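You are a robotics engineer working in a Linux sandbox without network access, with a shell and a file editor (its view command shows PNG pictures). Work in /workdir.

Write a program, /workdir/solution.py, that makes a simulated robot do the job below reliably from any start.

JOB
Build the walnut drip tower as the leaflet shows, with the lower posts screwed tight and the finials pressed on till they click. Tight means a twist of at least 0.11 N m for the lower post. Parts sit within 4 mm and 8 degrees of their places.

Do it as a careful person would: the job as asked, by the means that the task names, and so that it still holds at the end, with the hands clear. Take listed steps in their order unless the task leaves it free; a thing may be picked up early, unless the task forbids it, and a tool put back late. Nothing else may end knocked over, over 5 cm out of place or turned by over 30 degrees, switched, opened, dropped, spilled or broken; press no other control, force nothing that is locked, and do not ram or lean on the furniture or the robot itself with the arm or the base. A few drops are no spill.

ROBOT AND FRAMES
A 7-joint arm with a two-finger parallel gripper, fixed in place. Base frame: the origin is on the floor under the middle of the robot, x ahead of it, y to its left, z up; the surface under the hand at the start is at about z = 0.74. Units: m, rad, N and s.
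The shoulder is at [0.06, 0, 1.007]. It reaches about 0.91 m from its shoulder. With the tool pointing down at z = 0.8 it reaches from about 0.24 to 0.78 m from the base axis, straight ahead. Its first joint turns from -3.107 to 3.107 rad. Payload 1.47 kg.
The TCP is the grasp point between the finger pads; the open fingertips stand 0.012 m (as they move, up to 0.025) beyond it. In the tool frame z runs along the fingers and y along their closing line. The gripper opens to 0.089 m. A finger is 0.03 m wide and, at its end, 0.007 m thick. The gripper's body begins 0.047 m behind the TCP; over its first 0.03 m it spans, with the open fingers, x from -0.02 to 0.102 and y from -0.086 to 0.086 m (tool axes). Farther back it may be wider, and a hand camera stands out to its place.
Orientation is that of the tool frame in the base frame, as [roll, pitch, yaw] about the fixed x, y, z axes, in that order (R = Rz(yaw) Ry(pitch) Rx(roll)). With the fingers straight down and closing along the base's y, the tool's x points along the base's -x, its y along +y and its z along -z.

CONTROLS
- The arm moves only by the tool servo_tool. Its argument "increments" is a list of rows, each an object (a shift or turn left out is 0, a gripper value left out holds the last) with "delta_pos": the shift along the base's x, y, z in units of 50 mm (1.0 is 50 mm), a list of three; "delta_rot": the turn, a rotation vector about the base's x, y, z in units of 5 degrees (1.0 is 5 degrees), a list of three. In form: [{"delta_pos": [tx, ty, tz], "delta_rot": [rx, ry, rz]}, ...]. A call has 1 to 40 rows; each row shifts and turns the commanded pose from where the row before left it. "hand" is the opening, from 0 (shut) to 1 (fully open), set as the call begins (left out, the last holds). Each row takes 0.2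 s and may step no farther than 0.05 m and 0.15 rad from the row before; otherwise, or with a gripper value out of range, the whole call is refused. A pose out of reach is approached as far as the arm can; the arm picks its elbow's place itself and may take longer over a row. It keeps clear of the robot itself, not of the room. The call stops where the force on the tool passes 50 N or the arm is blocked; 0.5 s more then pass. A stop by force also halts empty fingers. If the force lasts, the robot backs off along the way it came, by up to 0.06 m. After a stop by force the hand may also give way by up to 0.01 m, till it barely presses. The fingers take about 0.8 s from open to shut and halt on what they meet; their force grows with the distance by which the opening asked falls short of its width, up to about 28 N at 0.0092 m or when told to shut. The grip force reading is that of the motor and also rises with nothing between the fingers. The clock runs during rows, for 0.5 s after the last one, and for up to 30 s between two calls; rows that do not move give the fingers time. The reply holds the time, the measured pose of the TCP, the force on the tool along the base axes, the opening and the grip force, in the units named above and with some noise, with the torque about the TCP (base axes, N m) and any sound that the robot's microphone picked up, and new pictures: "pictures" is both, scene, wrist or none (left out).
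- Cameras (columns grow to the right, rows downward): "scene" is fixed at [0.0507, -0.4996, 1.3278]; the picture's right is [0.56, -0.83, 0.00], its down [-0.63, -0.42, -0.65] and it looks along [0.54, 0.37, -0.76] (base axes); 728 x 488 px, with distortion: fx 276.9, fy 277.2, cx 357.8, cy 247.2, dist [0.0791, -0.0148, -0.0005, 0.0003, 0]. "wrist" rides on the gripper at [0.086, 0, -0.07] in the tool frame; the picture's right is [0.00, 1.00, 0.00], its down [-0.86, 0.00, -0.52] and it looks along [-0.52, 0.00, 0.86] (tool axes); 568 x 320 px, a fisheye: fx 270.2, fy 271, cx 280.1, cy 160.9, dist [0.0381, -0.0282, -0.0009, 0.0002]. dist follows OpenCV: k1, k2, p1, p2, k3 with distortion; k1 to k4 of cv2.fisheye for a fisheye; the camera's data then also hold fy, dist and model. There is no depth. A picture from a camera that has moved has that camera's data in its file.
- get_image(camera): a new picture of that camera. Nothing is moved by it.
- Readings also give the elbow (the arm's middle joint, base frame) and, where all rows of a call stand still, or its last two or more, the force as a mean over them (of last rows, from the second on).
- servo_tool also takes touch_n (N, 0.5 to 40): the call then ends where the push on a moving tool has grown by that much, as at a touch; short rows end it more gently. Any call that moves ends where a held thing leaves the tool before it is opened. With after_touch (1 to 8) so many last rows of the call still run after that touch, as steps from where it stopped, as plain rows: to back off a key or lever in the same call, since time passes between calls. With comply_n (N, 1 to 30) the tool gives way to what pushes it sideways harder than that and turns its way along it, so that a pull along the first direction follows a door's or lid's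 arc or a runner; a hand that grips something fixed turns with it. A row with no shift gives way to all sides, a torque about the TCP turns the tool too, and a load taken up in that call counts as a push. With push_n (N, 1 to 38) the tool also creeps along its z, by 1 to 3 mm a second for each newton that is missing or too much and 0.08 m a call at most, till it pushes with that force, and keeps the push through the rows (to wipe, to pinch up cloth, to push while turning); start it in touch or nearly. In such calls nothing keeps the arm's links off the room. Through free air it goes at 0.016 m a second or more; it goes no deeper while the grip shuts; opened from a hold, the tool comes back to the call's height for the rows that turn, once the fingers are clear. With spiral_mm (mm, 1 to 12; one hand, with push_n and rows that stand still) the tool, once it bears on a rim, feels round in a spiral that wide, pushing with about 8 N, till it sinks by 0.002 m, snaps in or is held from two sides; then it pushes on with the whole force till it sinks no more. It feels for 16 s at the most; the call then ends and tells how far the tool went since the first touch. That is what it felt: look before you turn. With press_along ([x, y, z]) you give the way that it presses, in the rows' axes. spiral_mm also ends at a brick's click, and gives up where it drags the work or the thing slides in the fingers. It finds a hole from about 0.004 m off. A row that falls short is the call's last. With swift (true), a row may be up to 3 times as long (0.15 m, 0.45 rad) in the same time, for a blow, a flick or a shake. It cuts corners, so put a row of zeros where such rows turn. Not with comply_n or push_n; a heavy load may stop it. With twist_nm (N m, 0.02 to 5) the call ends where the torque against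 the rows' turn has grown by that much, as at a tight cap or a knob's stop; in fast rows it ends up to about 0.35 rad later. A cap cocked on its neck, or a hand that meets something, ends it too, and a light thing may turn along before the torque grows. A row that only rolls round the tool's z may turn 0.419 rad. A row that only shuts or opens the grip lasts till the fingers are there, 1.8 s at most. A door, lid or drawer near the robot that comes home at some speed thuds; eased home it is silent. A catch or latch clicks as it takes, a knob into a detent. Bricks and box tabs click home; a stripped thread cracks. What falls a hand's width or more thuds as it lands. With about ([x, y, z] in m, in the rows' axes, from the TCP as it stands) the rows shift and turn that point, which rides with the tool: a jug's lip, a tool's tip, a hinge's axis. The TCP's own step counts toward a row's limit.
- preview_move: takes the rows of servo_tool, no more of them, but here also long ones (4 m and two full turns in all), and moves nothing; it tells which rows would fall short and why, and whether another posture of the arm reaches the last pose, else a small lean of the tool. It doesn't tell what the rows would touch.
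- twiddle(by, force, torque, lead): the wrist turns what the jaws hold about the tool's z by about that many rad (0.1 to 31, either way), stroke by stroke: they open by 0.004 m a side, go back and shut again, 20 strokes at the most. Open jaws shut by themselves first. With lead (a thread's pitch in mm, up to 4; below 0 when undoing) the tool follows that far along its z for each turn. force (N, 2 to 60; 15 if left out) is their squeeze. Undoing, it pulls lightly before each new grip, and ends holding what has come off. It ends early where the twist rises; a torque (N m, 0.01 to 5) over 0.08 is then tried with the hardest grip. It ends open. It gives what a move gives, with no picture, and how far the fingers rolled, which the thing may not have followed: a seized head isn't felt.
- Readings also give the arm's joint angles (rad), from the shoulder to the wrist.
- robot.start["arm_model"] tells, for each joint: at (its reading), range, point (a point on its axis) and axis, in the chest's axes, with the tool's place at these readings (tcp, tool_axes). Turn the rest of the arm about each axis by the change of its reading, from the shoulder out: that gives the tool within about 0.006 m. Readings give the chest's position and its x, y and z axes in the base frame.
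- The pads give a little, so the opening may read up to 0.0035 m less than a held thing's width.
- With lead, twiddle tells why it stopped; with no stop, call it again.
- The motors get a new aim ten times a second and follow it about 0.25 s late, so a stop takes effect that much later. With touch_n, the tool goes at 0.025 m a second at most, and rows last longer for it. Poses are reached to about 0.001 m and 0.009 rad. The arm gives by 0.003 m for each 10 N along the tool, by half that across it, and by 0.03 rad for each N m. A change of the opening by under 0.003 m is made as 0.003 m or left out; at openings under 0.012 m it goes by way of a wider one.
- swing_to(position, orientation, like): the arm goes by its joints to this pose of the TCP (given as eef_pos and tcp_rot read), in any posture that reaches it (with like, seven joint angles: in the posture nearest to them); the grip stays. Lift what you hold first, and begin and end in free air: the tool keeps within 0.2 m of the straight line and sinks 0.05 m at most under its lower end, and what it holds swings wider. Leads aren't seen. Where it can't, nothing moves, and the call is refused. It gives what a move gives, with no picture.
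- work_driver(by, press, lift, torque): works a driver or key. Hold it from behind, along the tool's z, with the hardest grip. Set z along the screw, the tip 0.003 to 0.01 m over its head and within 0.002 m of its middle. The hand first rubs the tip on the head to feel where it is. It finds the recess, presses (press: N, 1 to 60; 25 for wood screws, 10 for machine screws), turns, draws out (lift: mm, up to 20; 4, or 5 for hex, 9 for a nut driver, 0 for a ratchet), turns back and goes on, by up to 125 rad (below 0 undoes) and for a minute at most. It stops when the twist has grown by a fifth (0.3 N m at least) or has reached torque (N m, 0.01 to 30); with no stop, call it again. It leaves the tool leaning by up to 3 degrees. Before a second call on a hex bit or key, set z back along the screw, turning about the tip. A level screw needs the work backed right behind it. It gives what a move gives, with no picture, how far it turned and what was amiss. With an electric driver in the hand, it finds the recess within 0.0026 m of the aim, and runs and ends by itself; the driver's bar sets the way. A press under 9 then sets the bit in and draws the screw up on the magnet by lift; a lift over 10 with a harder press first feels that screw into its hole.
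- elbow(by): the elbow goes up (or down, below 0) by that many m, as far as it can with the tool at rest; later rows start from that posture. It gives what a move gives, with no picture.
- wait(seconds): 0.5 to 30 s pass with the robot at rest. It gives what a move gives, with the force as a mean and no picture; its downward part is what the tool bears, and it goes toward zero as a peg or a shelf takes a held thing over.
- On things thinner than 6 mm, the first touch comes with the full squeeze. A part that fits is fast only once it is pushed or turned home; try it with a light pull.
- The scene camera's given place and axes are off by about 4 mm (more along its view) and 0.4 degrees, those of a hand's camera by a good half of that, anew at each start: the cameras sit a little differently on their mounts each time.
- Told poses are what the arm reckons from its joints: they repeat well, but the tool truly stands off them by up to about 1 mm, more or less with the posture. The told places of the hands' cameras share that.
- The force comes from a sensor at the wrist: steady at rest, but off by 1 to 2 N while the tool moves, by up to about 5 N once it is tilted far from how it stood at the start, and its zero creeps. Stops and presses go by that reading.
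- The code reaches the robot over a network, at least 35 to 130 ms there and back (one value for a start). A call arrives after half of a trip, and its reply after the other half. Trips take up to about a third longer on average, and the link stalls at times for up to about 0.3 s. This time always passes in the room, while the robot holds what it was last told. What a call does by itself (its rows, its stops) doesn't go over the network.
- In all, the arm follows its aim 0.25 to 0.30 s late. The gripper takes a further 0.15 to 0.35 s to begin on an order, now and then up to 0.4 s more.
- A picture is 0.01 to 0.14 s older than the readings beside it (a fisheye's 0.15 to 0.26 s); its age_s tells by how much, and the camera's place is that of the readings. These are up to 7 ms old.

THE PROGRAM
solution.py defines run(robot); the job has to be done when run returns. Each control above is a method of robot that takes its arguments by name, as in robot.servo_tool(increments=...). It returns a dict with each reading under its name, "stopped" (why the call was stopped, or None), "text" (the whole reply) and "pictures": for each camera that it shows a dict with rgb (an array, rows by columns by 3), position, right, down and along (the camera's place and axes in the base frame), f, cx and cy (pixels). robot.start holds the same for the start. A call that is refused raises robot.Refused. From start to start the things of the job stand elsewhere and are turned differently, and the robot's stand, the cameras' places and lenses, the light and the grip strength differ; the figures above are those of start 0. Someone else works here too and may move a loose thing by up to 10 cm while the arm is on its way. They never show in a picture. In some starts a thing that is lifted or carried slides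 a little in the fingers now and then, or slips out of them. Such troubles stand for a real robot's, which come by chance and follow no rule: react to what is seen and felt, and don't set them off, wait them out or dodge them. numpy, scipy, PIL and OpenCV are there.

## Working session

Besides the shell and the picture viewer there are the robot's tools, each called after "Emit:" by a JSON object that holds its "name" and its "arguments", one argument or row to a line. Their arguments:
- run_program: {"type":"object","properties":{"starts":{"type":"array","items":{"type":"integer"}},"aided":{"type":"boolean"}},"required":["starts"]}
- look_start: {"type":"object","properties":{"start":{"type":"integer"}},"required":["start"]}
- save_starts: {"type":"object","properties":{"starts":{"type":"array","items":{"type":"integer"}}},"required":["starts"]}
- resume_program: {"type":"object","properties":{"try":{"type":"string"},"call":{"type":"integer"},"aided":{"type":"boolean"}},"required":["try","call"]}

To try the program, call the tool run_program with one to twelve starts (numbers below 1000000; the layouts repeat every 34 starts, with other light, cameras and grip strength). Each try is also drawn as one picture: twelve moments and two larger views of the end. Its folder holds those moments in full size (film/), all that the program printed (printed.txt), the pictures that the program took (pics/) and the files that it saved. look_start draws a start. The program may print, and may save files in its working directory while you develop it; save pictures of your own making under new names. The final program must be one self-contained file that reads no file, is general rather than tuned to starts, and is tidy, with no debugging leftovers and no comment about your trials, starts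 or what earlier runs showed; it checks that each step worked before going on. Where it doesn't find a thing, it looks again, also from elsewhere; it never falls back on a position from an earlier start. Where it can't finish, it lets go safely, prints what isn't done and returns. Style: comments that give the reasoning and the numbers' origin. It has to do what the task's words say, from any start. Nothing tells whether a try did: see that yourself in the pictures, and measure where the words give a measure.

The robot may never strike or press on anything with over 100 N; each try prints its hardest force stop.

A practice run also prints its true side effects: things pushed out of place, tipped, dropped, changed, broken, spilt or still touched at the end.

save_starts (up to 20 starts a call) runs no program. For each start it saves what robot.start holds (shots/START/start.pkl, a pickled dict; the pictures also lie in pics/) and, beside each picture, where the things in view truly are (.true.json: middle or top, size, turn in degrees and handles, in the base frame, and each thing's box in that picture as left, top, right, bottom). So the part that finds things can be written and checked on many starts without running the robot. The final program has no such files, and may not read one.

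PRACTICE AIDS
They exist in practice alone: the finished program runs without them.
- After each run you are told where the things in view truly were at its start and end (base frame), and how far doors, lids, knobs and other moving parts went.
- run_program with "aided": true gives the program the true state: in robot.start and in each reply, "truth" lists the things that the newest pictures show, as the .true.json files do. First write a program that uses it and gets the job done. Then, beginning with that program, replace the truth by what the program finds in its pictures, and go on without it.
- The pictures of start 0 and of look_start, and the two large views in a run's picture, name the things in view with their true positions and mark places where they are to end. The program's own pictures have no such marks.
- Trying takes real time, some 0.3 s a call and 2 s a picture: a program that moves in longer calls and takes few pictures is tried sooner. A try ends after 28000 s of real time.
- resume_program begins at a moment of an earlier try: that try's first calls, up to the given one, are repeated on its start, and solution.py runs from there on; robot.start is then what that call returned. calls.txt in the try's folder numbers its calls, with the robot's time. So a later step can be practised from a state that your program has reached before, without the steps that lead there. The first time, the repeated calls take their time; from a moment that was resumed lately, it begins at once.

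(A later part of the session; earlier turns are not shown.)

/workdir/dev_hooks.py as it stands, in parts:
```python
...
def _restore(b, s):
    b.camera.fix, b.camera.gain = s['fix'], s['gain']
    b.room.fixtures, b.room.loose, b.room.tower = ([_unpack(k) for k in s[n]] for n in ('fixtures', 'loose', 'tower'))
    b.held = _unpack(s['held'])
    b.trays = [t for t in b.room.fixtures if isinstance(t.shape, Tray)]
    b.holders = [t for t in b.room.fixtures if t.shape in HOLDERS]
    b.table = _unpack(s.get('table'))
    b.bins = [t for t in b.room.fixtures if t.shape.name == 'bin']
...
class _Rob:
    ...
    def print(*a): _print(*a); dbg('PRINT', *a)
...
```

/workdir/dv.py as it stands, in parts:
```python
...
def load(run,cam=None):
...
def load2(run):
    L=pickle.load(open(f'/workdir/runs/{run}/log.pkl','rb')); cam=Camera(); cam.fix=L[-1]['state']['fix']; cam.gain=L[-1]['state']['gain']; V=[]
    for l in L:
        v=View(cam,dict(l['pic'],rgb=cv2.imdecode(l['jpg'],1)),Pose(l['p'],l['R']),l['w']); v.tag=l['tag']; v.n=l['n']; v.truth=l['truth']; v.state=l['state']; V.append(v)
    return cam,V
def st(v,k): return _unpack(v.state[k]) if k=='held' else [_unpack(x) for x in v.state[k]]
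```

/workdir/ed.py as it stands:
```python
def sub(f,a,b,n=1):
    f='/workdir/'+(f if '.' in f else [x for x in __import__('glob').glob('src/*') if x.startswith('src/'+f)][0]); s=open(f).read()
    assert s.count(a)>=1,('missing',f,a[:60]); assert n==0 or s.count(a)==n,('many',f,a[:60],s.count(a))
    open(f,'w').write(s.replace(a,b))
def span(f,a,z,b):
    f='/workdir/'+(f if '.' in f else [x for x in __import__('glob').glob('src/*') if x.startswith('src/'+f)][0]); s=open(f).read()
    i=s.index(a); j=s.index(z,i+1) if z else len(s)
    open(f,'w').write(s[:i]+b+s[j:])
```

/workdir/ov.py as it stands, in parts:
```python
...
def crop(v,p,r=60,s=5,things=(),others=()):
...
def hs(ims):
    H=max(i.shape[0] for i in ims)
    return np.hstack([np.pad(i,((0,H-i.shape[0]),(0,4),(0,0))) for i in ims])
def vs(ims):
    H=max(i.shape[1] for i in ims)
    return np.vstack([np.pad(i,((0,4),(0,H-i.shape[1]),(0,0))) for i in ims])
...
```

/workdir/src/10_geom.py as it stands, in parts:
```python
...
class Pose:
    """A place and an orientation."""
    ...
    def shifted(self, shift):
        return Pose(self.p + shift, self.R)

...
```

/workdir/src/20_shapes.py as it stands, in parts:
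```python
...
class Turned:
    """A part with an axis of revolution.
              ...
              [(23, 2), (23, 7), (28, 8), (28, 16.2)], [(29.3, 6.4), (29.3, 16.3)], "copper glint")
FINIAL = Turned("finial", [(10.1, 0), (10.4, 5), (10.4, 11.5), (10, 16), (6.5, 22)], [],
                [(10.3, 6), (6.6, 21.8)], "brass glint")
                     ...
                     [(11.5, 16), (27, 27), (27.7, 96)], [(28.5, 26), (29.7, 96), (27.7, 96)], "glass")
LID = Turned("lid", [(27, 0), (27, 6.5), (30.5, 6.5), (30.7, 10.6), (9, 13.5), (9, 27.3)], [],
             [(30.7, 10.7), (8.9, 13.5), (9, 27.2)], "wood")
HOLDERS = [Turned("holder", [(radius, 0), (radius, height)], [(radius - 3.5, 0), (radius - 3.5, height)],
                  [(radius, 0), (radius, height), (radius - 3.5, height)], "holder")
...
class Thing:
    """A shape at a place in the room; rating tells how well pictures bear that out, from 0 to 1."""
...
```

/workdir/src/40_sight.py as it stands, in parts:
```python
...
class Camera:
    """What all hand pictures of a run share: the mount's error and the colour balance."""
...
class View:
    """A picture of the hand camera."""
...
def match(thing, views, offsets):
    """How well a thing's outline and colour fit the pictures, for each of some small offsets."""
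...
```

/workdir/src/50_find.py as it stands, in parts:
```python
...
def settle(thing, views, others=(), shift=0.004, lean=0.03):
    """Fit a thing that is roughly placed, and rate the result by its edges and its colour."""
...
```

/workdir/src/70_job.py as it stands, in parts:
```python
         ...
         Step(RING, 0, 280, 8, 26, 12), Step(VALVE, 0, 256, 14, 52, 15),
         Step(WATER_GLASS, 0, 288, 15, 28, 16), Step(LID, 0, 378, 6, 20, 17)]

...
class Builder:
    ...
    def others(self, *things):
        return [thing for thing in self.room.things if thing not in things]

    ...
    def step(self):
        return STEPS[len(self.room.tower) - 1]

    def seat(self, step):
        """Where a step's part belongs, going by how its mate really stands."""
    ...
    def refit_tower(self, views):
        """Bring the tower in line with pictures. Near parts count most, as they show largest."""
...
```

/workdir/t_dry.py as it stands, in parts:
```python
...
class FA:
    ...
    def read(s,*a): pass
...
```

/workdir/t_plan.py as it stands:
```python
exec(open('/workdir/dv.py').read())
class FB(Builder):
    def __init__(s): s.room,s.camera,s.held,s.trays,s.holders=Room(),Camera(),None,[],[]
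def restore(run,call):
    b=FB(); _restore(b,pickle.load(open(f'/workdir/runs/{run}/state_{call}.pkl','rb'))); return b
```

View /workdir/v/a.png

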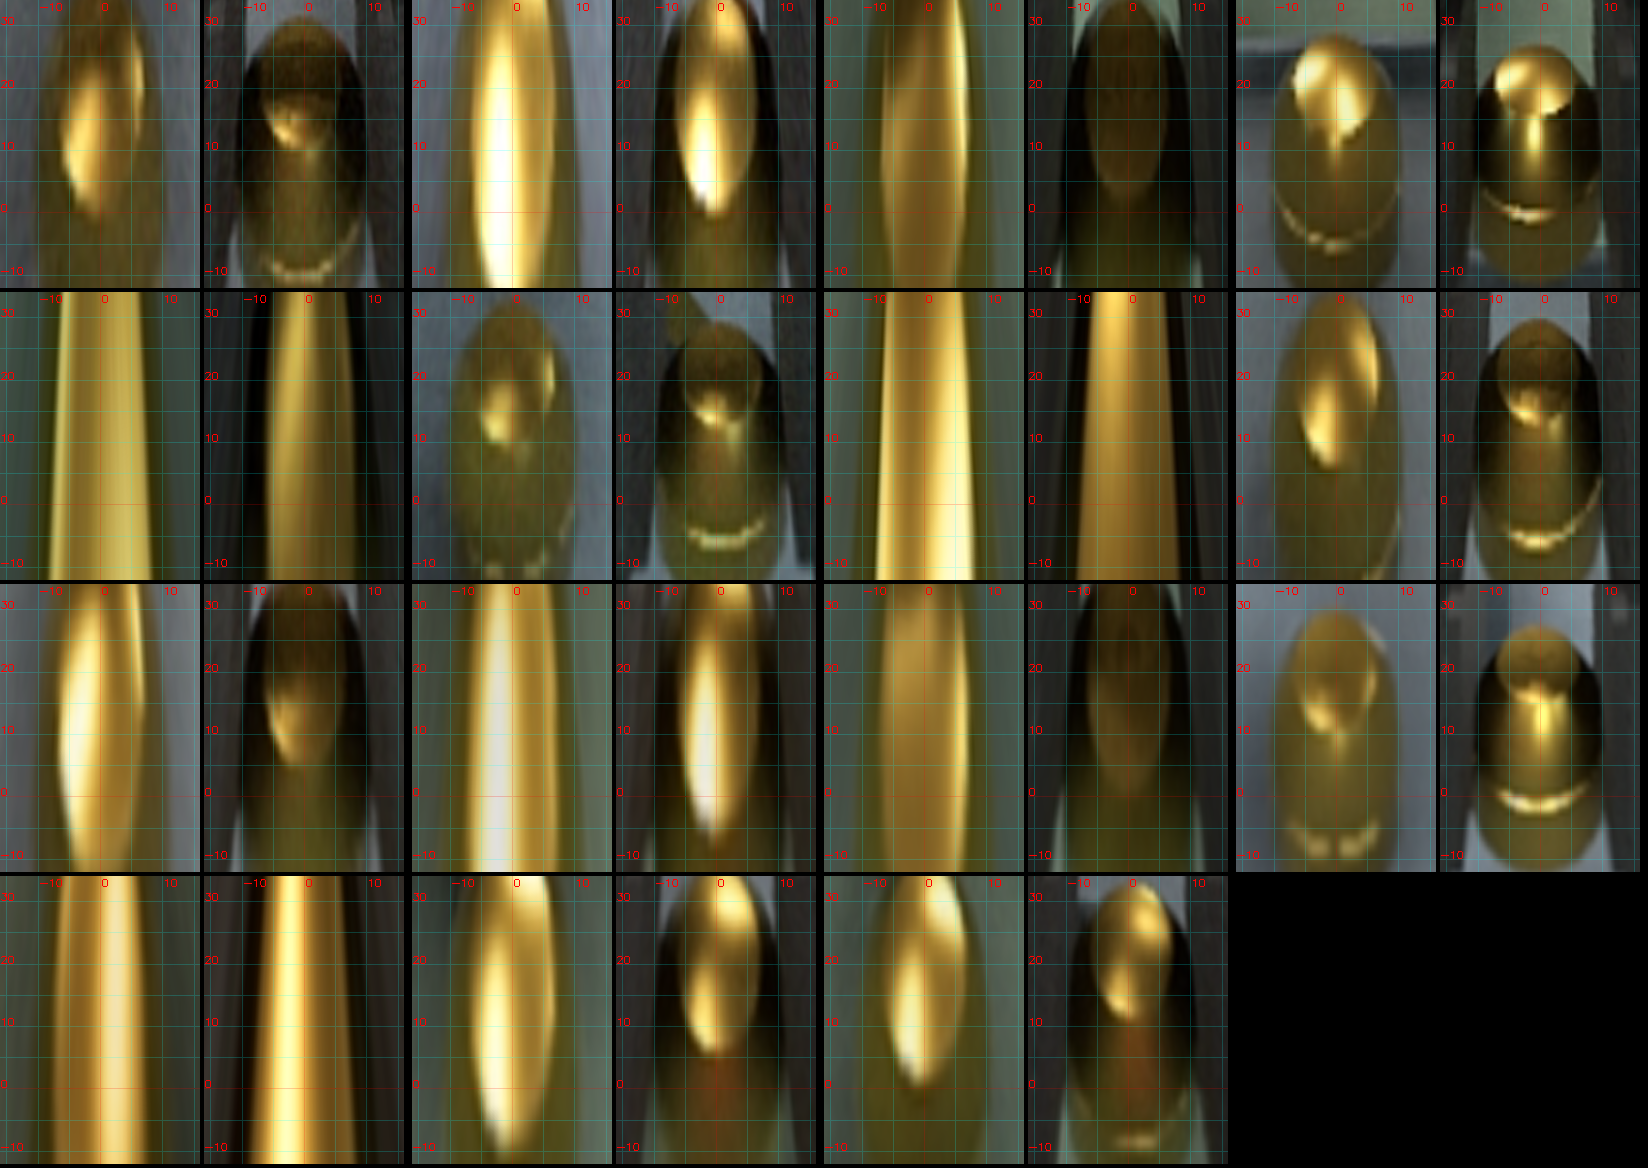

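```bash
cd /workdir && cat > /tmp/a.py <<'E'
exec(open('/workdir/ov.py').read())
S=[]
for run,ws,p,hp,hR in pickle.load(open('/tmp/fin.pkl','rb')):
    cam=Camera(); cam.fix,cam.gain=ws[0][4:]
    V=[View(cam,w[0],Pose(w[1],w[2]),w[3]) for w in ws]
    S.append((V[:-1],V[-1],Pose(p),V[-1].hand@Pose(hp,hR)))
def shape(x):
    r0,r1,h1,h2,r3,h3,rt,H,rb,hb=x
    return Turned('finial',[(r0,0),(r0,hb-1),(r1,h1),(r1,h2),(r3,h3),(rt,H)],[],[(r0,0.2),(rt,H-0.1)]+([(rb,hb)] if RIM else []),'brass glint')
def score(sh):
    a=[fit([Thing(sh,p)],G,[.001,.001,.0002,.002,.002,0],reaches=(3,2,1.2))[1] for G,v,p,h in S]
    b=[fit([Thing(sh,h)],[v],[.0006,.0006,.0003,.005,.005,0],reaches=(3,2,1.2))[1] for G,v,p,h in S]
    return np.mean(a)+np.mean(b),np.mean(a),np.mean(b)
print(score(FINIAL))
RIM=int(sys.argv[1])
x=np.array([9.8,10.4,10,13,9.5,17,6.5,21.5,10,8.]); best=score(shape(x)); print(best)
for st_ in (0.6,0.6,0.3,0.3):
    for k in range(10):
        for d in (1,-1):
            imp=False
            while True:
                y=x.copy(); y[k]+=d*st_*(2 if k in (2,3,5,9) else 0.7)
                if not (0<y[9]-1<y[2]<y[3]<y[5]<y[7]): break
                s=score(shape(y))
                if s[0]>best[0]+1e-3: x,best,imp=y,s,True
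                else: break
            if imp: break
    print(x,best,flush=True)
E
(python3 /tmp/a.py 0 > /tmp/o0 &) ; python3 /tmp/a.py 1; sleep 5; cat /tmp/o0
```

```text
(np.float64(1.1645148340607314), np.float64(0.6247246803723522), np.float64(0.5397901536883792))
(np.float64(1.1341606497592587), np.float64(0.6216581325642537), np.float64(0.512502517195005))
[10.22 10.4  10.   13.    9.5  17.    6.5  21.08 10.42  9.2 ] (np.float64(1.2282118547142997), np.float64(0.6483730919959836), np.float64(0.5798387627183161))
[10.22 10.4  11.2  13.    9.5  17.    6.5  21.08 10.42  9.2 ] (np.float64(1.2338756241377657), np.float64(0.653002919013617), np.float64(0.5808727051241488))
[10.22 10.4  10.6  13.    9.5  17.    6.71 21.29 10.21  9.2 ] (np.float64(1.2548976291000704), np.float64(0.6586323161528564), np.float64(0.596265312947214))
[10.22 10.4  10.6  13.    9.5  17.    6.71 21.29 10.21  9.2 ] (np.float64(1.2548976291000704), np.float64(0.6586323161528564), np.float64(0.596265312947214))
(np.float64(1.1645148340607314), np.float64(0.6247246803723522), np.float64(0.5397901536883792))
(np.float64(1.1618509273340614), np.float64(0.6297987351835143), np.float64(0.532052192150547))
[10.22 10.4  10.   13.    9.5  17.    6.5  21.08 10.    8.  ] (np.float64(1.2508925456770383), np.float64(0.6583968212898168), np.float64(0.5924957243872215))
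[10.22 10.4  10.   13.    9.5  17.    6.5  21.08 10.    8.  ] (np.float64(1.2508925456770383), np.float64(0.6583968212898168), np.float64(0.5924957243872215))
[10.22 10.19 10.   13.6   9.5  17.    6.71 21.29 10.    8.  ] (np.float64(1.275435223875789), np.float64(0.6764694449326557), np.float64(0.5989657789431333))
[10.22 10.19 10.   13.6   9.5  17.    6.71 21.29 10.    8.  ] (np.float64(1.275435223875789), np.float64(0.6764694449326557), np.float64(0.5989657789431333))
```

```bash
cd /workdir && for s in 20 30; do grep -n "step 17" -A60 runs/018_start$s/trace.txt | cut -c1-170 | grep -v "remeasure\|grip\|grounded"; done; cat > /tmp/a.py <<'E'
exec(open('/workdir/ov.py').read())
ims=[]
for run in ('018_start20','018_start30'):
    cam,V=load2(run)
    for v in V[-8:]:
        print(v.n,v.tag[:30],[(t['name'],t['centre'],t['tilt'],t['foot_top_z']) for t in v.truth or [] if t['name'] in('water glass','tower lid')])
    p=st(V[-1],'tower')[-1].middle
    ims.append(hs([crop(v,p,110,2) for v in V[-5:-1]]))
cv2.imwrite('v/a.png',vs(ims))
E
python3 /tmp/a.py
```

```text
325:[378 1158] ==== step 17 water glass cpu 557 q3 -0.325
326-[378 1158] plan water glass pick [15.   1.4  0. ] cost 0.0 0.0 at [339.4  72.3 794.9] tilt 1
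331-[385 1174]   hold [-0.1  0.  -0.1] [ 0.3 -0.5  0. ] support 0.46 w 0.0595 err [ 0.1 -0.7  1. ] truetilt 0
332-[386 1180]   hold [-0.9  0.1  0.2] [ 0.1 -0.8  0. ] support 0.53 w 0.0595 err [0.1 0.2 1.1] truetilt 0
333-[386 1180]   refit [-0.1 -0.1  0. ] -0.04 support 0.57 err [ 1.   0.2 -4.9] truetilt 0
334-[391 1187]   inserted [-0.4  0.3 -2.1] [-0.5 -0.2 -0.2] [-25.3   0.7   0.2]
336-[394 1192]   refit [ 0.5 -0.3  0. ] 0.03 support 0.59 err [ 1.4 -0.1 -4.9] truetilt 0
339-[394 1192] placed water glass [-0.9 -0.8 -1.1] tilt 0.4 err [ 1.  -1.2  2. ] truetilt 0
340-[394 1192] ==== step 18 lid cpu 561 q3 -0.194
341-[394 1192] plan lid pick [-60.   -1.   -0.3] cost 0.0 0.03 at [ 350.4 -490.4  761. ] tilt 1
346-[401 1210]   hold [-0.7 -0.  -0. ] [-0.  -0.1  0. ] support 0.58 w 0.018 err [ 0.3  0.5 -0.3] truetilt 0
347-[402 1216]   hold [-0.9  0.4 -0.2] [-0. -0. -0.] support 0.55 w 0.018 err [-0.   0.  -0.3] truetilt 0
348-[402 1216]   refit [-0.4  0.3  0. ] -0.02 support 0.56 err [ 1.   0.2 -4.9] truetilt 0
349-[407 1222]   inserted [ 0.3 -0.4 -1.8] [-0.4  0.1 -0.1] [-25.6  -0.1  -0.3]
351-[409 1225]   refit [ 0.5 -0.1  0. ] -0.02 support 0.52 err [ 1.6  0.1 -4.9] truetilt 0
354-[412 1231] PRINT Step 18: the lid sits askew.
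355-[412 1231] ==== step 18 lid cpu 567 q3 0.023
356-[412 1231] plan lid pick [-25.5   0.2   0.3] cost 0.0 0.03 at [ 556.4 -223.  1128.7] tilt 0
361-[418 1240]   hold [-1.3  0.2 -0. ] [-0. -0. -0.] support 0.55 w 0.018 err [-2.   1.3 -2.8] truetilt 0
362-[419 1242]   hold [-1.1  0.1 -0.2] [ 0.1 -0.  -0. ] support 0.5 w 0.018 err [-1.8  1.  -2.9] truetilt 2
363-[419 1242]   refit [-0.2 -0.3  0. ] -0.04 support 0.56 err [ 1.3 -0.2 -4.9] truetilt 0
364-[424 1248]   inserted [ 0.2 -0.3 -0.2] [-0.1 -0.3  2.8] [-25.5   0.3  -0.3]
366-[426 1250]   refit [-0.2  0.5  0. ] 0.02 support 0.53 err [ 1.1  0.3 -4.9] truetilt 0
369-[429 1257] placed lid [-0.9  0.3 -0.6] tilt 0.2 err [-0.3 -0.5  3.1] truetilt 0
272:[313 979] ==== step 17 water glass cpu 306 q3 -0.173
273-[313 979] plan water glass pick [37.5  0.7  0.4] cost 0.0 0.04 at [354.2 211.2 795. ] tilt 1
278-[320 997]   hold [-0.6 -0.2 -0.2] [-0.2 -0.3 -0. ] support 0.49 w 0.0596 err [0.7 1.  1.5] truetilt 0
279-[321 1004]   hold [-1.4 -0.7 -0.5] [-0.  -0.3 -0. ] support 0.5 w 0.0596 err [0.1 0.4 1.6] truetilt 1
280-[321 1004]   refit [-0.2  0.1  0. ] -0.03 support 0.59 err [ 0.6  0.  -4.9] truetilt 0
281-[326 1010]   inserted [ 0.4 -0.  -1.3] [-0.2  0.7 -0.8] [-18.7   0.5  -0. ]
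283-[329 1015]   refit [ 0.4 -0.   0. ] 0.04 support 0.56 err [ 0.9  0.  -4.9] truetilt 0
286-[329 1015] placed water glass [-0.4 -1.4 -0.5] tilt 0.1 err [1.3 0.6 2.6] truetilt 0
287-[329 1015] ==== step 18 lid cpu 312 q3 -0.024
288-[329 1015] plan lid pick [-52.5  -1.2   0.5] cost 0.0 0.05 at [ 348.2 -310.7  762.3] tilt 1
293-[336 1033]   hold [-0.4 -0.8 -0.2] [ 0.  -0.3  0. ] support 0.59 w 0.0179 err [-0.4  1.3  0.2] truetilt 0
294-[337 1040]   SLID [-1.8 -0.7  2.3] [-0.  -1.9  0. ] support 0.53 w 0.0179 err [-2.   0.9 -2.8] truetilt 0
295-[337 1040]   refit [-0.2 -0.2  0. ] -0.0 support 0.57 err [ 0.8 -0.2 -4.9] truetilt 0
296-[342 1046]   inserted [ 0.3 -0.4 -0.4] [0.  0.6 2. ] [-18.9   2.4  -0. ]
298-[345 1051]   refit [-0.1 -0.   0. ] -0.06 support 0.55 err [ 0.6 -0.2 -4.9] truetilt 0
301-[345 1051] placed lid [-0.6 -1.3 -0.1] tilt 0.4 err [-0.1  0.2 -0.3] truetilt 10
413 grip<take<mount<<module> [('water glass', [0.555, -0.222, 1.073], 0, [1.025, 1.121]), ('tower lid', [0.556, -0.223, 1.128], 0, [1.114, 1.142])]
418 take<mount<<module><_run_code [('water glass', [0.554, -0.223, 1.073], 0, [1.025, 1.121]), ('tower lid', [0.556, -0.223, 1.163], 0, [1.149, 1.177])]
419 mount<<module><_run_code<_run_ [('water glass', [0.554, -0.223, 1.073], 0, [1.025, 1.121]), ('tower lid', [0.558, -0.224, 1.155], 2, [1.14, 1.17])]
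426 let_go<mount<<module><_run_cod [('water glass', [0.555, -0.223, 1.073], 0, [1.025, 1.121]), ('tower lid', [0.555, -0.222, 1.128], 0, [1.114, 1.142])]
427 look_round<inspect<mount<<modu [('water glass', [0.555, -0.223, 1.073], 0, [1.025, 1.121]), ('tower lid', [0.555, -0.222, 1.128], 0, [1.114, 1.142])]
428 look_round<inspect<mount<<modu [('water glass', [0.555, -0.223, 1.073], 0, [1.025, 1.121]), ('tower lid', [0.555, -0.222, 1.128], 0, [1.114, 1.142])]
429 look_round<inspect<mount<<modu [('water glass', [0.555, -0.223, 1.073], 0, [1.025, 1.121]), ('tower lid', [0.555, -0.222, 1.128], 0, [1.114, 1.142])]
430 withdraw<<module><_run_code<_r [('water glass', [0.555, -0.223, 1.073], 0, [1.025, 1.121]), ('tower lid', [0.555, -0.222, 1.128], 0, [1.114, 1.142])]
329 side_view<inspect<mount<<modul [('water glass', [0.539, -0.134, 1.073], 0, [1.025, 1.121]), ('tower lid', [0.349, -0.311, 0.76], 0, [0.746, 0.774])]
330 side_view<grip<take<mount [('water glass', [0.539, -0.134, 1.073], 0, [1.025, 1.121]), ('tower lid', [0.349, -0.311, 0.76], 0, [0.746, 0.774])]
331 grip<take<mount<<module> [('water glass', [0.539, -0.134, 1.073], 0, [1.025, 1.121]), ('tower lid', [0.349, -0.311, 0.76], 0, [0.746, 0.774])]
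336 take<mount<<module><_run_code [('water glass', [0.539, -0.134, 1.073], 0, [1.025, 1.121]), ('tower lid', [0.349, -0.31, 0.795], 0, [0.781, 0.809])]
337 mount<<module><_run_code<_run_ [('water glass', [0.539, -0.134, 1.073], 0, [1.025, 1.121]), ('tower lid', [0.541, -0.134, 1.152], 0, [1.137, 1.166])]
344 let_go<mount<<module><_run_cod [('water glass', [0.539, -0.134, 1.073], 0, [1.025, 1.121]), ('tower lid', [0.54, -0.134, 1.132], 10, [1.113, 1.151])]
345 side_view<inspect<mount<<modul [('water glass', [0.539, -0.134, 1.073], 0, [1.025, 1.121]), ('tower lid', [0.54, -0.134, 1.132], 10, [1.113, 1.151])]
346 withdraw<<module><_run_code<_r [('water glass', [0.539, -0.134, 1.073], 0, [1.025, 1.121]), ('tower lid', [0.54, -0.134, 1.132], 10, [1.113, 1.151])]
```

View /workdir/v/a.png

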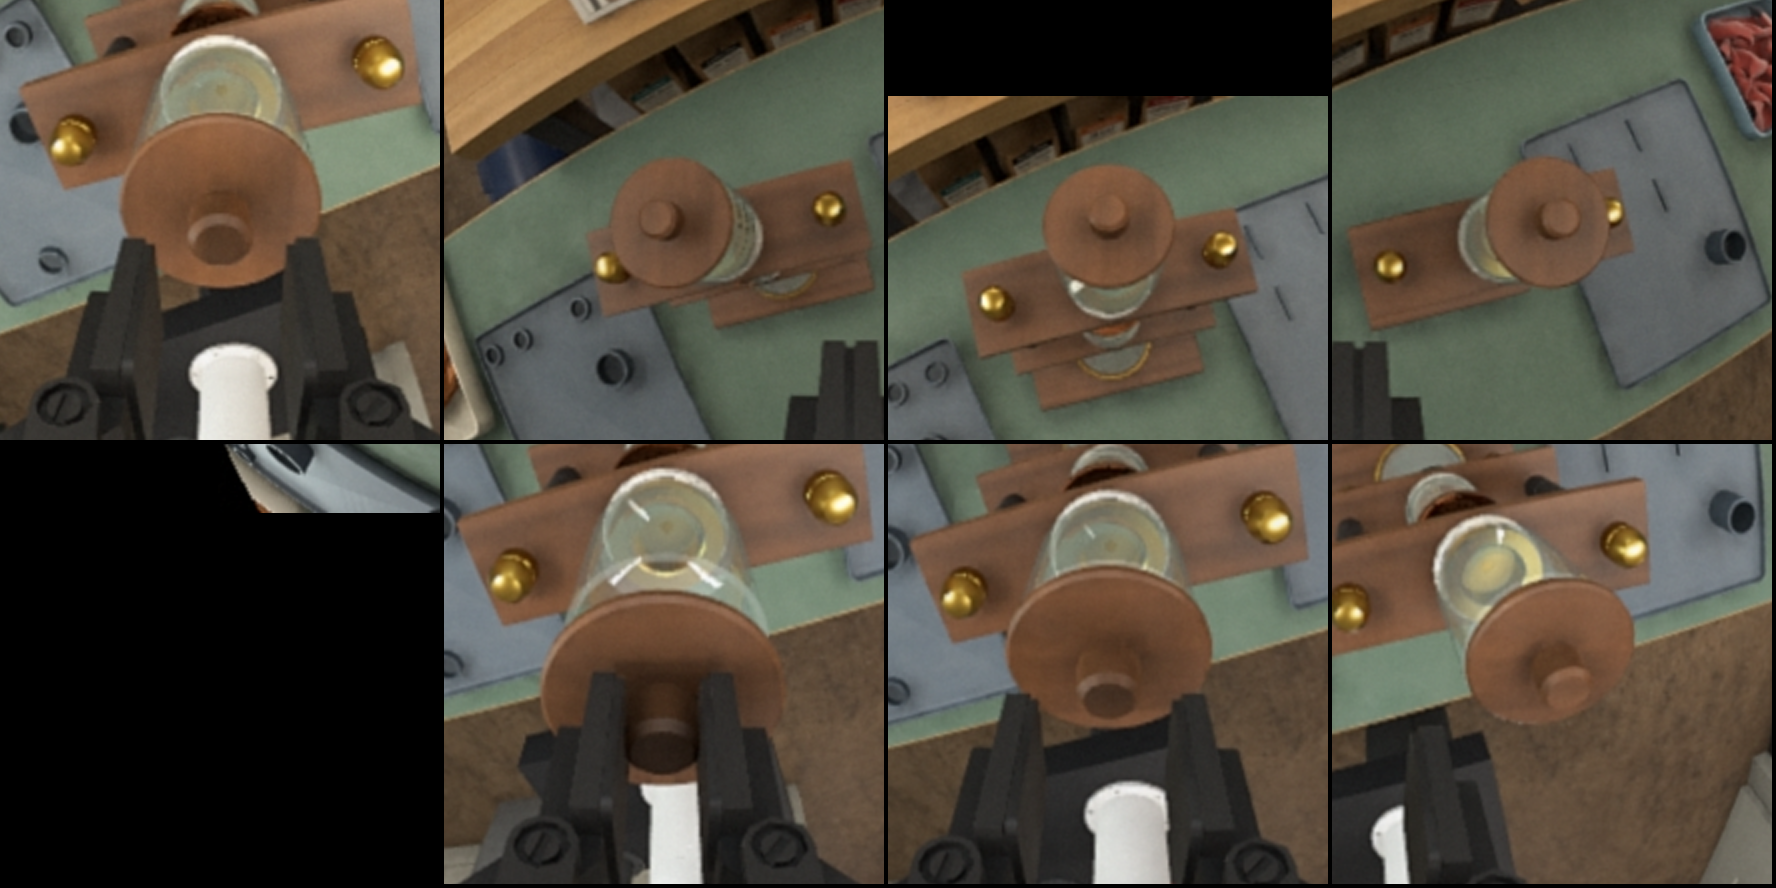

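```bash
cd /workdir && cat > /tmp/e.py <<'E'
from ed import *
span('20','FINIAL = Turned(','VALVE =','''FINIAL = Turned("finial", [(10.2, 0), (10.2, 13.6), (9.5, 17), (6.7, 21.4)], [(5, 0), (5, 18)],
                [(10.2, 0.2), (5, 0), (6.7, 21.3)], "brass glint")
''')
sub('70','Step(WATER_GLASS, 0, 288, 15, 28, 16), Step(LID, 0, 378, 6, 20, 17)]','Step(WATER_GLASS, 0, 285, 18, 31, 16), Step(LID, 0, 374.5, 7, 20, 17)]')
E
python3 /tmp/e.py; cat > /tmp/a.py <<'E'
exec(open('/workdir/ov.py').read())
S=[]
for run in ('018_start20','018_start30'):
    cam,V=load2(run)
    k=[i for i,v in enumerate(V) if (len(v.state['tower'])==18 and 'grip' in v.tag)][0]
    groups={}
    for v in V[k:-1]:
        t=[t for t in v.truth if t['name']=='tower lid']
        if t and t[0]['tilt']==0: groups.setdefault(tuple(np.round(t[0]['centre'],3)),[]).append(v)
    for c,G in groups.items():
        print(run,c,[v.n for v in G]); S.append((G,Pose(np.array(c)-UP*0.014)))
def shape(x):
    r1,h1,r2,h2,r3,h3,r4,h4,r5,H=x
    return Turned('lid',[(27,0),(27,6.5),(r1,6.5),(r1,h1),(r2,h2),(r3,h3),(r4,h4),(r5,H)],[],[[(r1,h1)],[(r2,h2)],[(r1,h1),(r2,h2)]][RIM%3]+[(r3,h3),(r5,H)]+[(r4,h4)]*(RIM//3),'wood')
def score(sh):
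    a=[fit([Thing(sh,p)],G,[.001,.001,.0005,.005,.005,0],reaches=(3,2,1.2)) for G,p in S]
    return np.mean([x[1] for x in a]),np.mean([x[0][0].pose.p[2]-s[1].p[2] for x,s in zip(a,S)])*1000
print(score(LID))
for RIM in eval(sys.argv[1]):
  x=np.array([30.7,10.5,29.7,12,9,12.5,9,26,7.5,28]); best=score(shape(x))
  for st_ in (0.6,0.6,0.3):
    for k in range(10):
        for d in (1,-1):
            imp=False
            while True:
                y=x.copy(); y[k]+=d*st_
                if not (6.5<y[1]<y[3]<=y[5]<y[7]<y[9]) or y[2]>y[0] or y[8]>y[6]: break
                s=score(shape(y))
                if s[0]>best[0]+1e-3: x,best,imp=y,s,True
                else: break
            if imp: break
  print(RIM,x,best,flush=True)
  ims=[]
  for G,p in S:
    t=fit([Thing(shape(x),p)],G,[.001,.001,.0005,.005,.005,0],reaches=(3,2,1.2))[0][0]
    ims.append(crop(G[-1],t.middle,85,3,[t]))
  cv2.imwrite(f'v/lid{RIM}.png',vs([hs(ims[:4]),hs(ims[4:8])]))
E
(python3 /tmp/a.py 0,1,2 > /tmp/o0 &) ; python3 /tmp/a.py 3,4,5; sleep 5; tail -3 /tmp/o0
```

```text
018_start20 (np.float64(0.349), np.float64(-0.489), np.float64(0.76)) [395, 396]
018_start20 (np.float64(0.349), np.float64(-0.489), np.float64(0.795)) [401]
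018_start20 (np.float64(0.556), np.float64(-0.223), np.float64(1.153)) [402]
018_start20 (np.float64(0.556), np.float64(-0.223), np.float64(1.128)) [409, 410, 411, 412, 413]
018_start20 (np.float64(0.556), np.float64(-0.223), np.float64(1.163)) [418]
018_start20 (np.float64(0.555), np.float64(-0.222), np.float64(1.128)) [426, 427, 428, 429]
018_start30 (np.float64(0.349), np.float64(-0.311), np.float64(0.76)) [330, 331]
018_start30 (np.float64(0.349), np.float64(-0.31), np.float64(0.795)) [336]
018_start30 (np.float64(0.541), np.float64(-0.134), np.float64(1.152)) [337]
(np.float64(0.5454809107949397), np.float64(0.256688454353128))
3 [30.7  9.9 28.5 12.   8.7 12.5  9.  25.1  6.9 27.4] (np.float64(0.6070329211427113), np.float64(0.6717432003951411))
4 [29.8 10.5 29.4 12.3  8.4 13.1  9.  26.3  6.9 28.3] (np.float64(0.5958224755881262), np.float64(0.3218868913051158))
5 [30.7  9.9 29.7 11.4  8.7 12.5  9.  25.1  6.9 27.4] (np.float64(0.5945428933273676), np.float64(0.771805542570219))
0 [30.7  9.9 28.5 12.   8.7 12.5  9.3 24.8  6.9 27.4] (np.float64(0.5997663353507648), np.float64(0.629807468944933))
1 [30.1 11.1 29.7 12.   8.4 12.8  9.  25.7  6.9 28. ] (np.float64(0.5713973867575718), np.float64(0.30890465885033724))
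2 [30.7  9.9 29.7 11.1  8.7 12.5  9.  25.1  6.9 27.4] (np.float64(0.5947916723895916), np.float64(0.7433434068689163))
```

View /workdir/v/lid3.png

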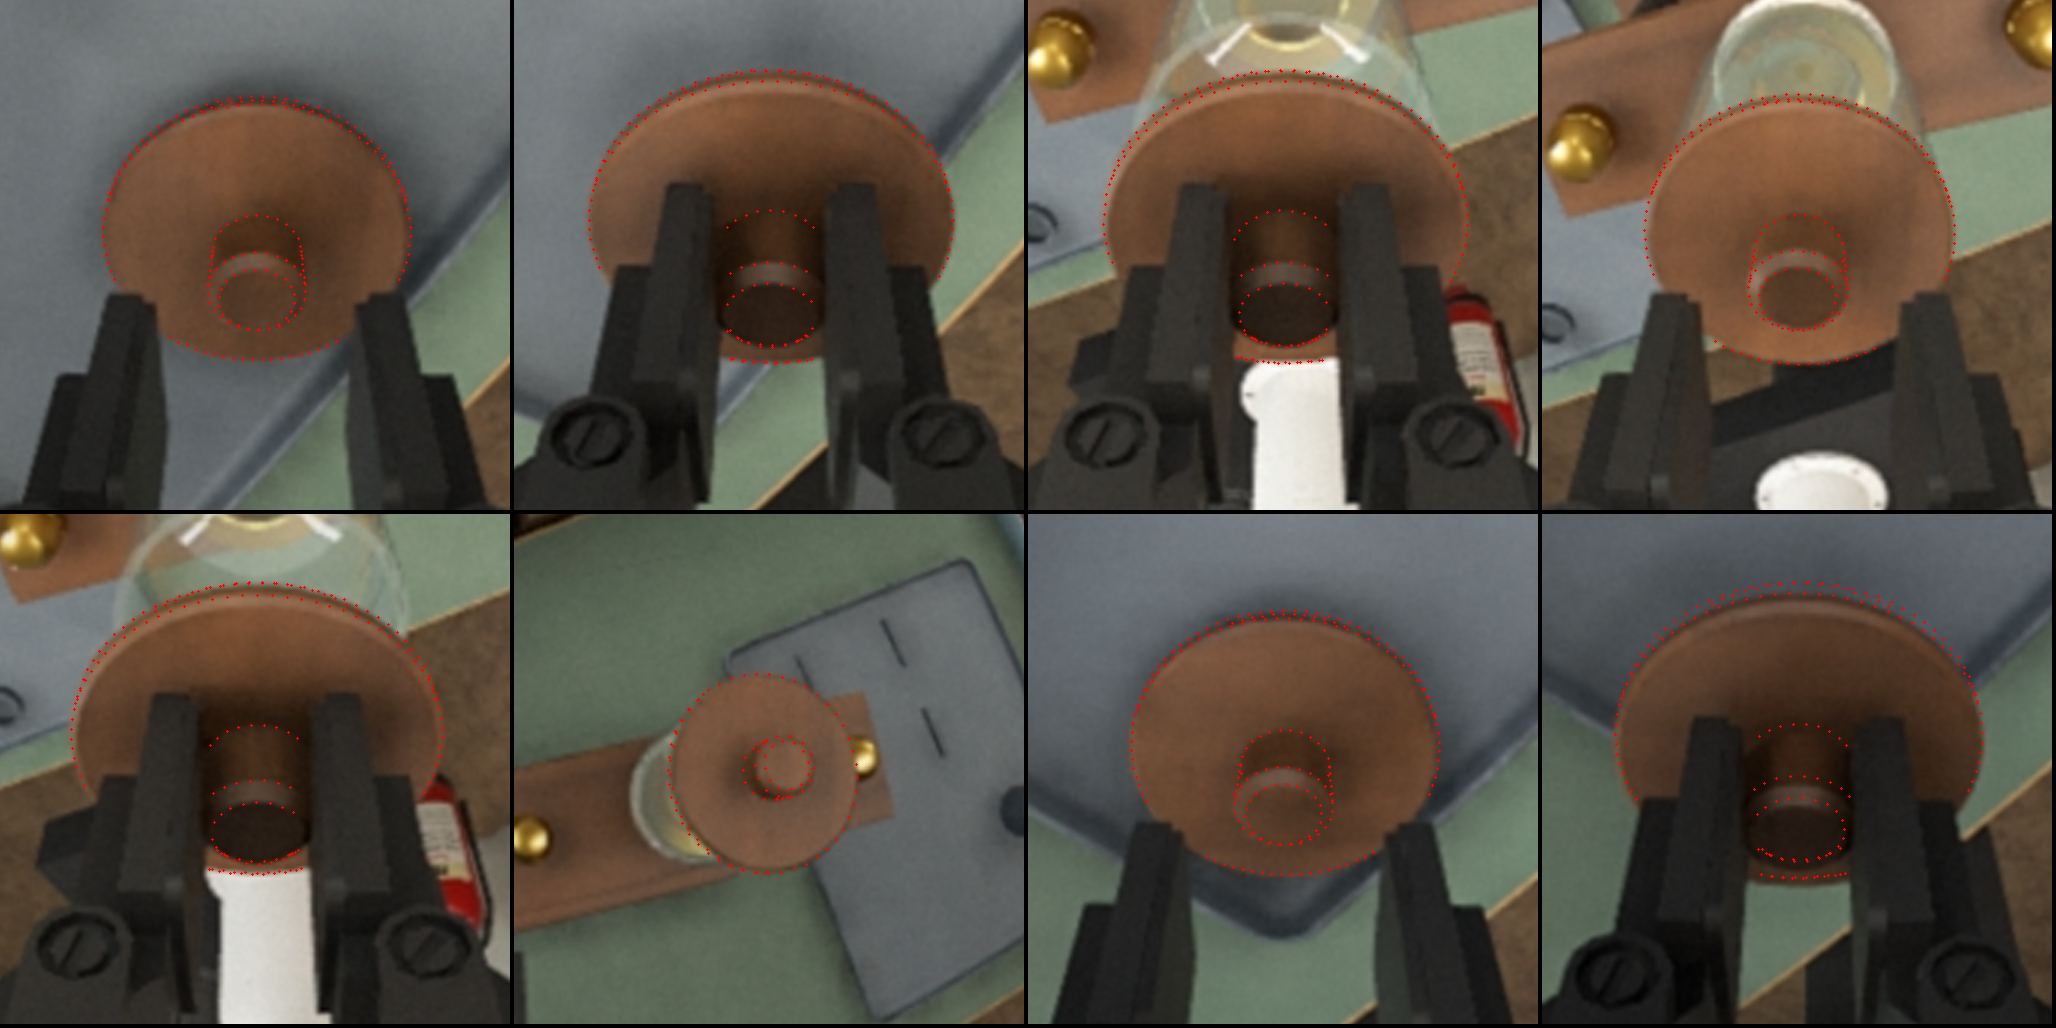

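```bash
cd /workdir && cat > /tmp/e.py <<'E'
from ed import *
span('20','LID = Turned(','HOLDERS =','''LID = Turned("lid", [(27, 0), (27, 7), (30.6, 7), (30.6, 10.5), (28.6, 12.5), (9, 13), (9, 25.8), (6.9, 28)], [],
             [(30.6, 10.5), (8.9, 13.1), (9, 25.8), (6.9, 28)], "wood")
''')
sub('70','Step(LID, 0, 374.5, 7, 20, 17)','Step(LID, 0, 374, 7, 20, 17)')
E
python3 /tmp/e.py; cat > /tmp/a.py <<'E'
exec(open('/workdir/ov.py').read()); exec(open('/workdir/t_plan.py').read().split('\n',1)[1])
from collections import defaultdict
R=defaultdict(list)
for run in ['015_start13','015_start6']+['018_start%d'%s for s in (11,15,17,20,21,26,30)]:
    cam,V=load2(run)
    for i,v in enumerate(V):
        if v.tag.startswith('side_view<inspect'):
            b=FB(); _restore(b,v.state); b.camera=cam; G=[V[i-1],v]
            b.room.tower.pop(); k=len(b.room.tower); b.room.tower.append(Thing(b.step.shape,b.seat(b.step))); b.refit_tower(G)
            e=b.room.tower.pop(); o=b.others(); row=[]
            for lean in (0.02,0.06,0.15):
                near = OFFSETS[np.linalg.norm(OFFSETS, axis=1) < 0.007] / 2
                g=Thing(e.shape,e.pose.shifted(near[match(e,G,near).argmax()]))
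                (g,),_=fit([g],G,[.003,.003,.002,lean,lean,lean],o,(6,4)); g=settle(g,G,o,.002,lean)
                row+=[g.pose.tilt/DEG,np.linalg.norm(g.middle-e.middle)*1000,g.rating*100]
            R[k].append(row)
            if k==18: print(run,np.round(row,1))
for k in sorted(R): print(k,STEPS[k-1].shape.name,len(R[k]),'max',np.max(R[k],0)[[0,3,6]].round(1),np.max(R[k],0)[[1,4,7]].round(1),'min r',np.min(R[k],0)[[2,5,8]].round())
E
python3 /tmp/a.py
```

```text
018_start30 [ 9.5  5.  57.2  9.5  5.1 57.4  9.5  5.  57.5]
1 lower post 9 max [0.3 0.3 0.3] [1.4 1.4 1.4] min r [38. 39. 39.]
2 lower post 9 max [0.3 0.3 0.3] [0.8 0.8 0.8] min r [22. 22. 23.]
3 carafe 9 max [0.9 0.9 0.9] [1.9 1.9 1.9] min r [53. 53. 53.]
4 carafe cover 9 max [0.7 0.7 0.7] [1.7 1.7 1.7] min r [64. 64. 64.]
5 shelf 9 max [1.1 1.1 1.1] [1.5 1.5 1.5] min r [63. 62. 62.]
6 seat ring 9 max [0.3 0.3 0.3] [2. 2. 2.] min r [69. 69. 70.]
7 brew glass 9 max [0.9 0.9 0.9] [1.7 1.7 1.8] min r [53. 52. 52.]
8 stone filter 9 max [0.4 0.4 0.3] [1.8 1.8 1.8] min r [59. 59. 59.]
9 shower dish 9 max [1. 1. 1.] [1.1 1.1 1.1] min r [46. 46. 46.]
10 upper post 9 max [0.4 0.4 0.4] [1.8 1.8 1.8] min r [67. 67. 67.]
11 upper post 9 max [0.4 0.4 0.4] [1.5 1.5 1.6] min r [68. 68. 68.]
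12 shelf 9 max [0.9 0.9 0.9] [1.3 1.3 1.3] min r [57. 57. 57.]
13 finial 8 max [1.3 1.8 1.8] [3.3 3.4 3.4] min r [37. 36. 36.]
14 finial 2 max [0.7 0.9 1.1] [2.3 2.3 2.3] min r [32. 33. 33.]
15 seat ring 2 max [0.2 0.2 0.2] [1.8 1.8 1.8] min r [75. 75. 75.]
16 drip valve 2 max [0.3 0.4 0.4] [1. 1. 1.] min r [57. 57. 57.]
17 water glass 2 max [0.6 0.6 0.6] [2.5 2.5 2.5] min r [51. 51. 51.]
18 lid 1 max [9.5 9.5 9.5] [5.  5.1 5. ] min r [57. 57. 58.]
```

```bash
cd /workdir && cat t_dry.py; ls stock; cat t_stock.py | head -40
```

```text
"""dry run of all plans on stock/N.pkl with an ideal robot"""
exec(open('/workdir/dv.py').read())
import traceback
class FA:
    def __init__(s,b): s.b=b; s.pose=s.aim=from_polar([0,0.36,1.12,0,.2,0]); s.width=0; s.heard='snap'; s.stopped=None; s.reply={'text':'torque asked'}; s.rows=0
    def follow(s,poses,rest=0,width=None,**k):
        poses=list(poses); s.rows+=len(poses)+rest
        if poses:
            sp=postures(poses).spare
            if sp.min()<0.001: print('      OUT OF REACH',sys._getframe(1).f_code.co_name,sys._getframe(2).f_code.co_name,sp.min())
            s.pose=s.aim=poses[-1]
        if width is not None: s.width=width
        s.heard='snap'
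        return True
    straight=Arm.straight; shift=Arm.shift
    def grip(s,w,**k): s.width=w if w>0 or not s.b.plan else s.b.plan.grasp.width
    def lift_elbow(s): pass
    def read(s,*a): pass
class Dummy:
    def __getattr__(s,k): return lambda *a,**k: None
fit=lambda things,*a,**k:(things,1.0)
class FB(Builder):
    def __init__(s): s.room,s.camera,s.held,s.trays,s.holders=Room(),Camera(),None,[],[]; s.arm=FA(s); s.robot=Dummy(); s.plan=None; s.laid=None; s.random=np.random.default_rng(0)
    def view(s): return None
    def take_stock(s): pass
    def remeasure(s,t,v): t=Thing(t.shape,t.pose); t.rating=1; return t
    def grounded(s,t,v): return t
    def check_hold(s,v): return False
    def grip(s,plan):
        s.plan=plan; h=plan.pick@plan.grasp.hand
        if VERB or plan.cost>1.8: print(f'   {len(s.room.tower)} {plan.thing.shape.name} pick',(np.array(hand_angles(h))/DEG).round(),'cost',round(plan.grasp.cost,2),round(plan.cost,2),'r',to_polar(h)[1].round(3),'spare',(postures([h]).spare*1000).round(),'gap',round(s.room.gap([h],plan.grasp.balls,[plan.thing])*1000,1),'pinch',(h.local(plan.thing.middle)*1000).round(1))
        Builder.grip(s,plan)
    def insert(s,seat,*a):
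        s.arm.straight(respun(s.held.shape, seat, s.carried().pose) @ s.held.pose.inverse()); return True
    def set_down(s,places):
        print('      set down')
        try: Builder.set_down(s,places)
        except Lost as l: s.laid=l.thing; raise
    def nudge(s,t):
        p=s.arm.pose; n=s.arm.rows; a=[]; f=s.feel; s.feel=lambda g,*x:(a.append(g),f(g))[1]
        Builder.nudge(s,t); del s.feel
        print('      nudge',t.shape.name,a and ((a[1].p-a[0].p)*1000,(a[0].p-t.middle)*1000,np.array(hand_angles(a[0]))/DEG))
        if a: s.laid=Thing(t.shape,t.pose.shifted((a[1].p-a[0].p)*.8))
    def hunt(s,shape,near):
        if s.laid: s.room.loose.append(s.laid); s.laid=None
        else: raise ValueError('hunt '+shape.name)
    def put_in_holder(s,t):
        r=Builder.put_in_holder(s,t); r and print('      holder',t.shape.name); return r
VERB='-v' in sys.argv
for n in sys.argv[1:]:
    if n=='-v': continue
    b=FB(); _restore(b,pickle.load(open(f'/workdir/stock/{n}.pkl','rb'))); t0=time.time(); print('== start',n,'base r',np.hypot(*(b.room.tower[0].pose.p-SHOULDER)[:2]).round(3),flush=True)
    try: b.build(); print('   done',round(time.time()-t0),'s rows',b.arm.rows,flush=True)
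    except Exception as e: print('   FAILED',traceback.format_exc()[-300:],flush=True)
0.pkl
1.pkl
10.pkl
11.pkl
12.pkl
13.pkl
14.pkl
15.pkl
16.pkl
18.pkl
2.pkl
24.pkl
26.pkl
28.pkl
3.pkl
32.pkl
4.pkl
5.pkl
6.pkl
7.pkl
8.pkl
9.pkl
"""replay take_stock on logged pictures; saves stock/START.pkl"""
exec(open('/workdir/dv.py').read())
import os; os.makedirs('/workdir/stock',exist_ok=True)
class FB(Builder):
    def __init__(s,cam): s.room,s.camera,s.held,s.trays,s.holders,s.bins=Room(),cam,None,[],[],[]
class Dummy:
    def __getattr__(s,k): return lambda *a,**k: None
for run in sys.argv[1:]:
    cam,V=load2(run); T=[]; start=int(run.split('start')[1])
    for v in V[:16]:
        for t in v.truth or []:
            if not any(u['name']==t['name'] and np.linalg.norm(np.subtract(u['centre'],t['centre']))<.01 for u in T): T.append(t)
    S=[v for v in V if 'survey<take_stock' in v.tag]; C=[v for v in V if 'calibrate' in v.tag]; t0=time.time()
    b=FB(cam); b.arm=Dummy(); b.arm.pose=S[0].hand; b.robot=Dummy(); b.robot.start={'pictures':{'scene':json.load(open(f'/workdir/runs/{run}/pics/000_scene.json'))}}
    b.survey=lambda **k: S; cam.fix=np.zeros(6); cam.gain=np.ones(3,'f')
    b.free=lambda *a: bool(C); b.go=lambda *a: C.pop(0)
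    b.take_stock()
    pickle.dump(_state(b),open(f'/workdir/stock/{start}.pkl','wb'))
    def lab(th):
        d=[np.linalg.norm(th.middle-t['centre']) for t in T if NAMES.get(t['name'],FINIAL if 'finial' in t['name'] else 0) is th.shape]
        return '' if not d or min(d)<.006 or (th.shape in (LOWER_POST,FINIAL) and len(d)<2) else f'!{min(d)*1000:.0f}'
    print(run,round(time.time()-t0),'s',(b.table.shape.half[:2]*2000).round(),[round(float(t.rating),2) for t in b.holders],len(b.trays),len(b.room.loose))
    print('   ',' '.join(f"{t.shape.name[:7]} {t.rating:.2f}{lab(t)}"+(f" T{t.pose.tilt/DEG:.0f}" if t.pose.tilt>.06 else '') for t in b.room.loose))
```

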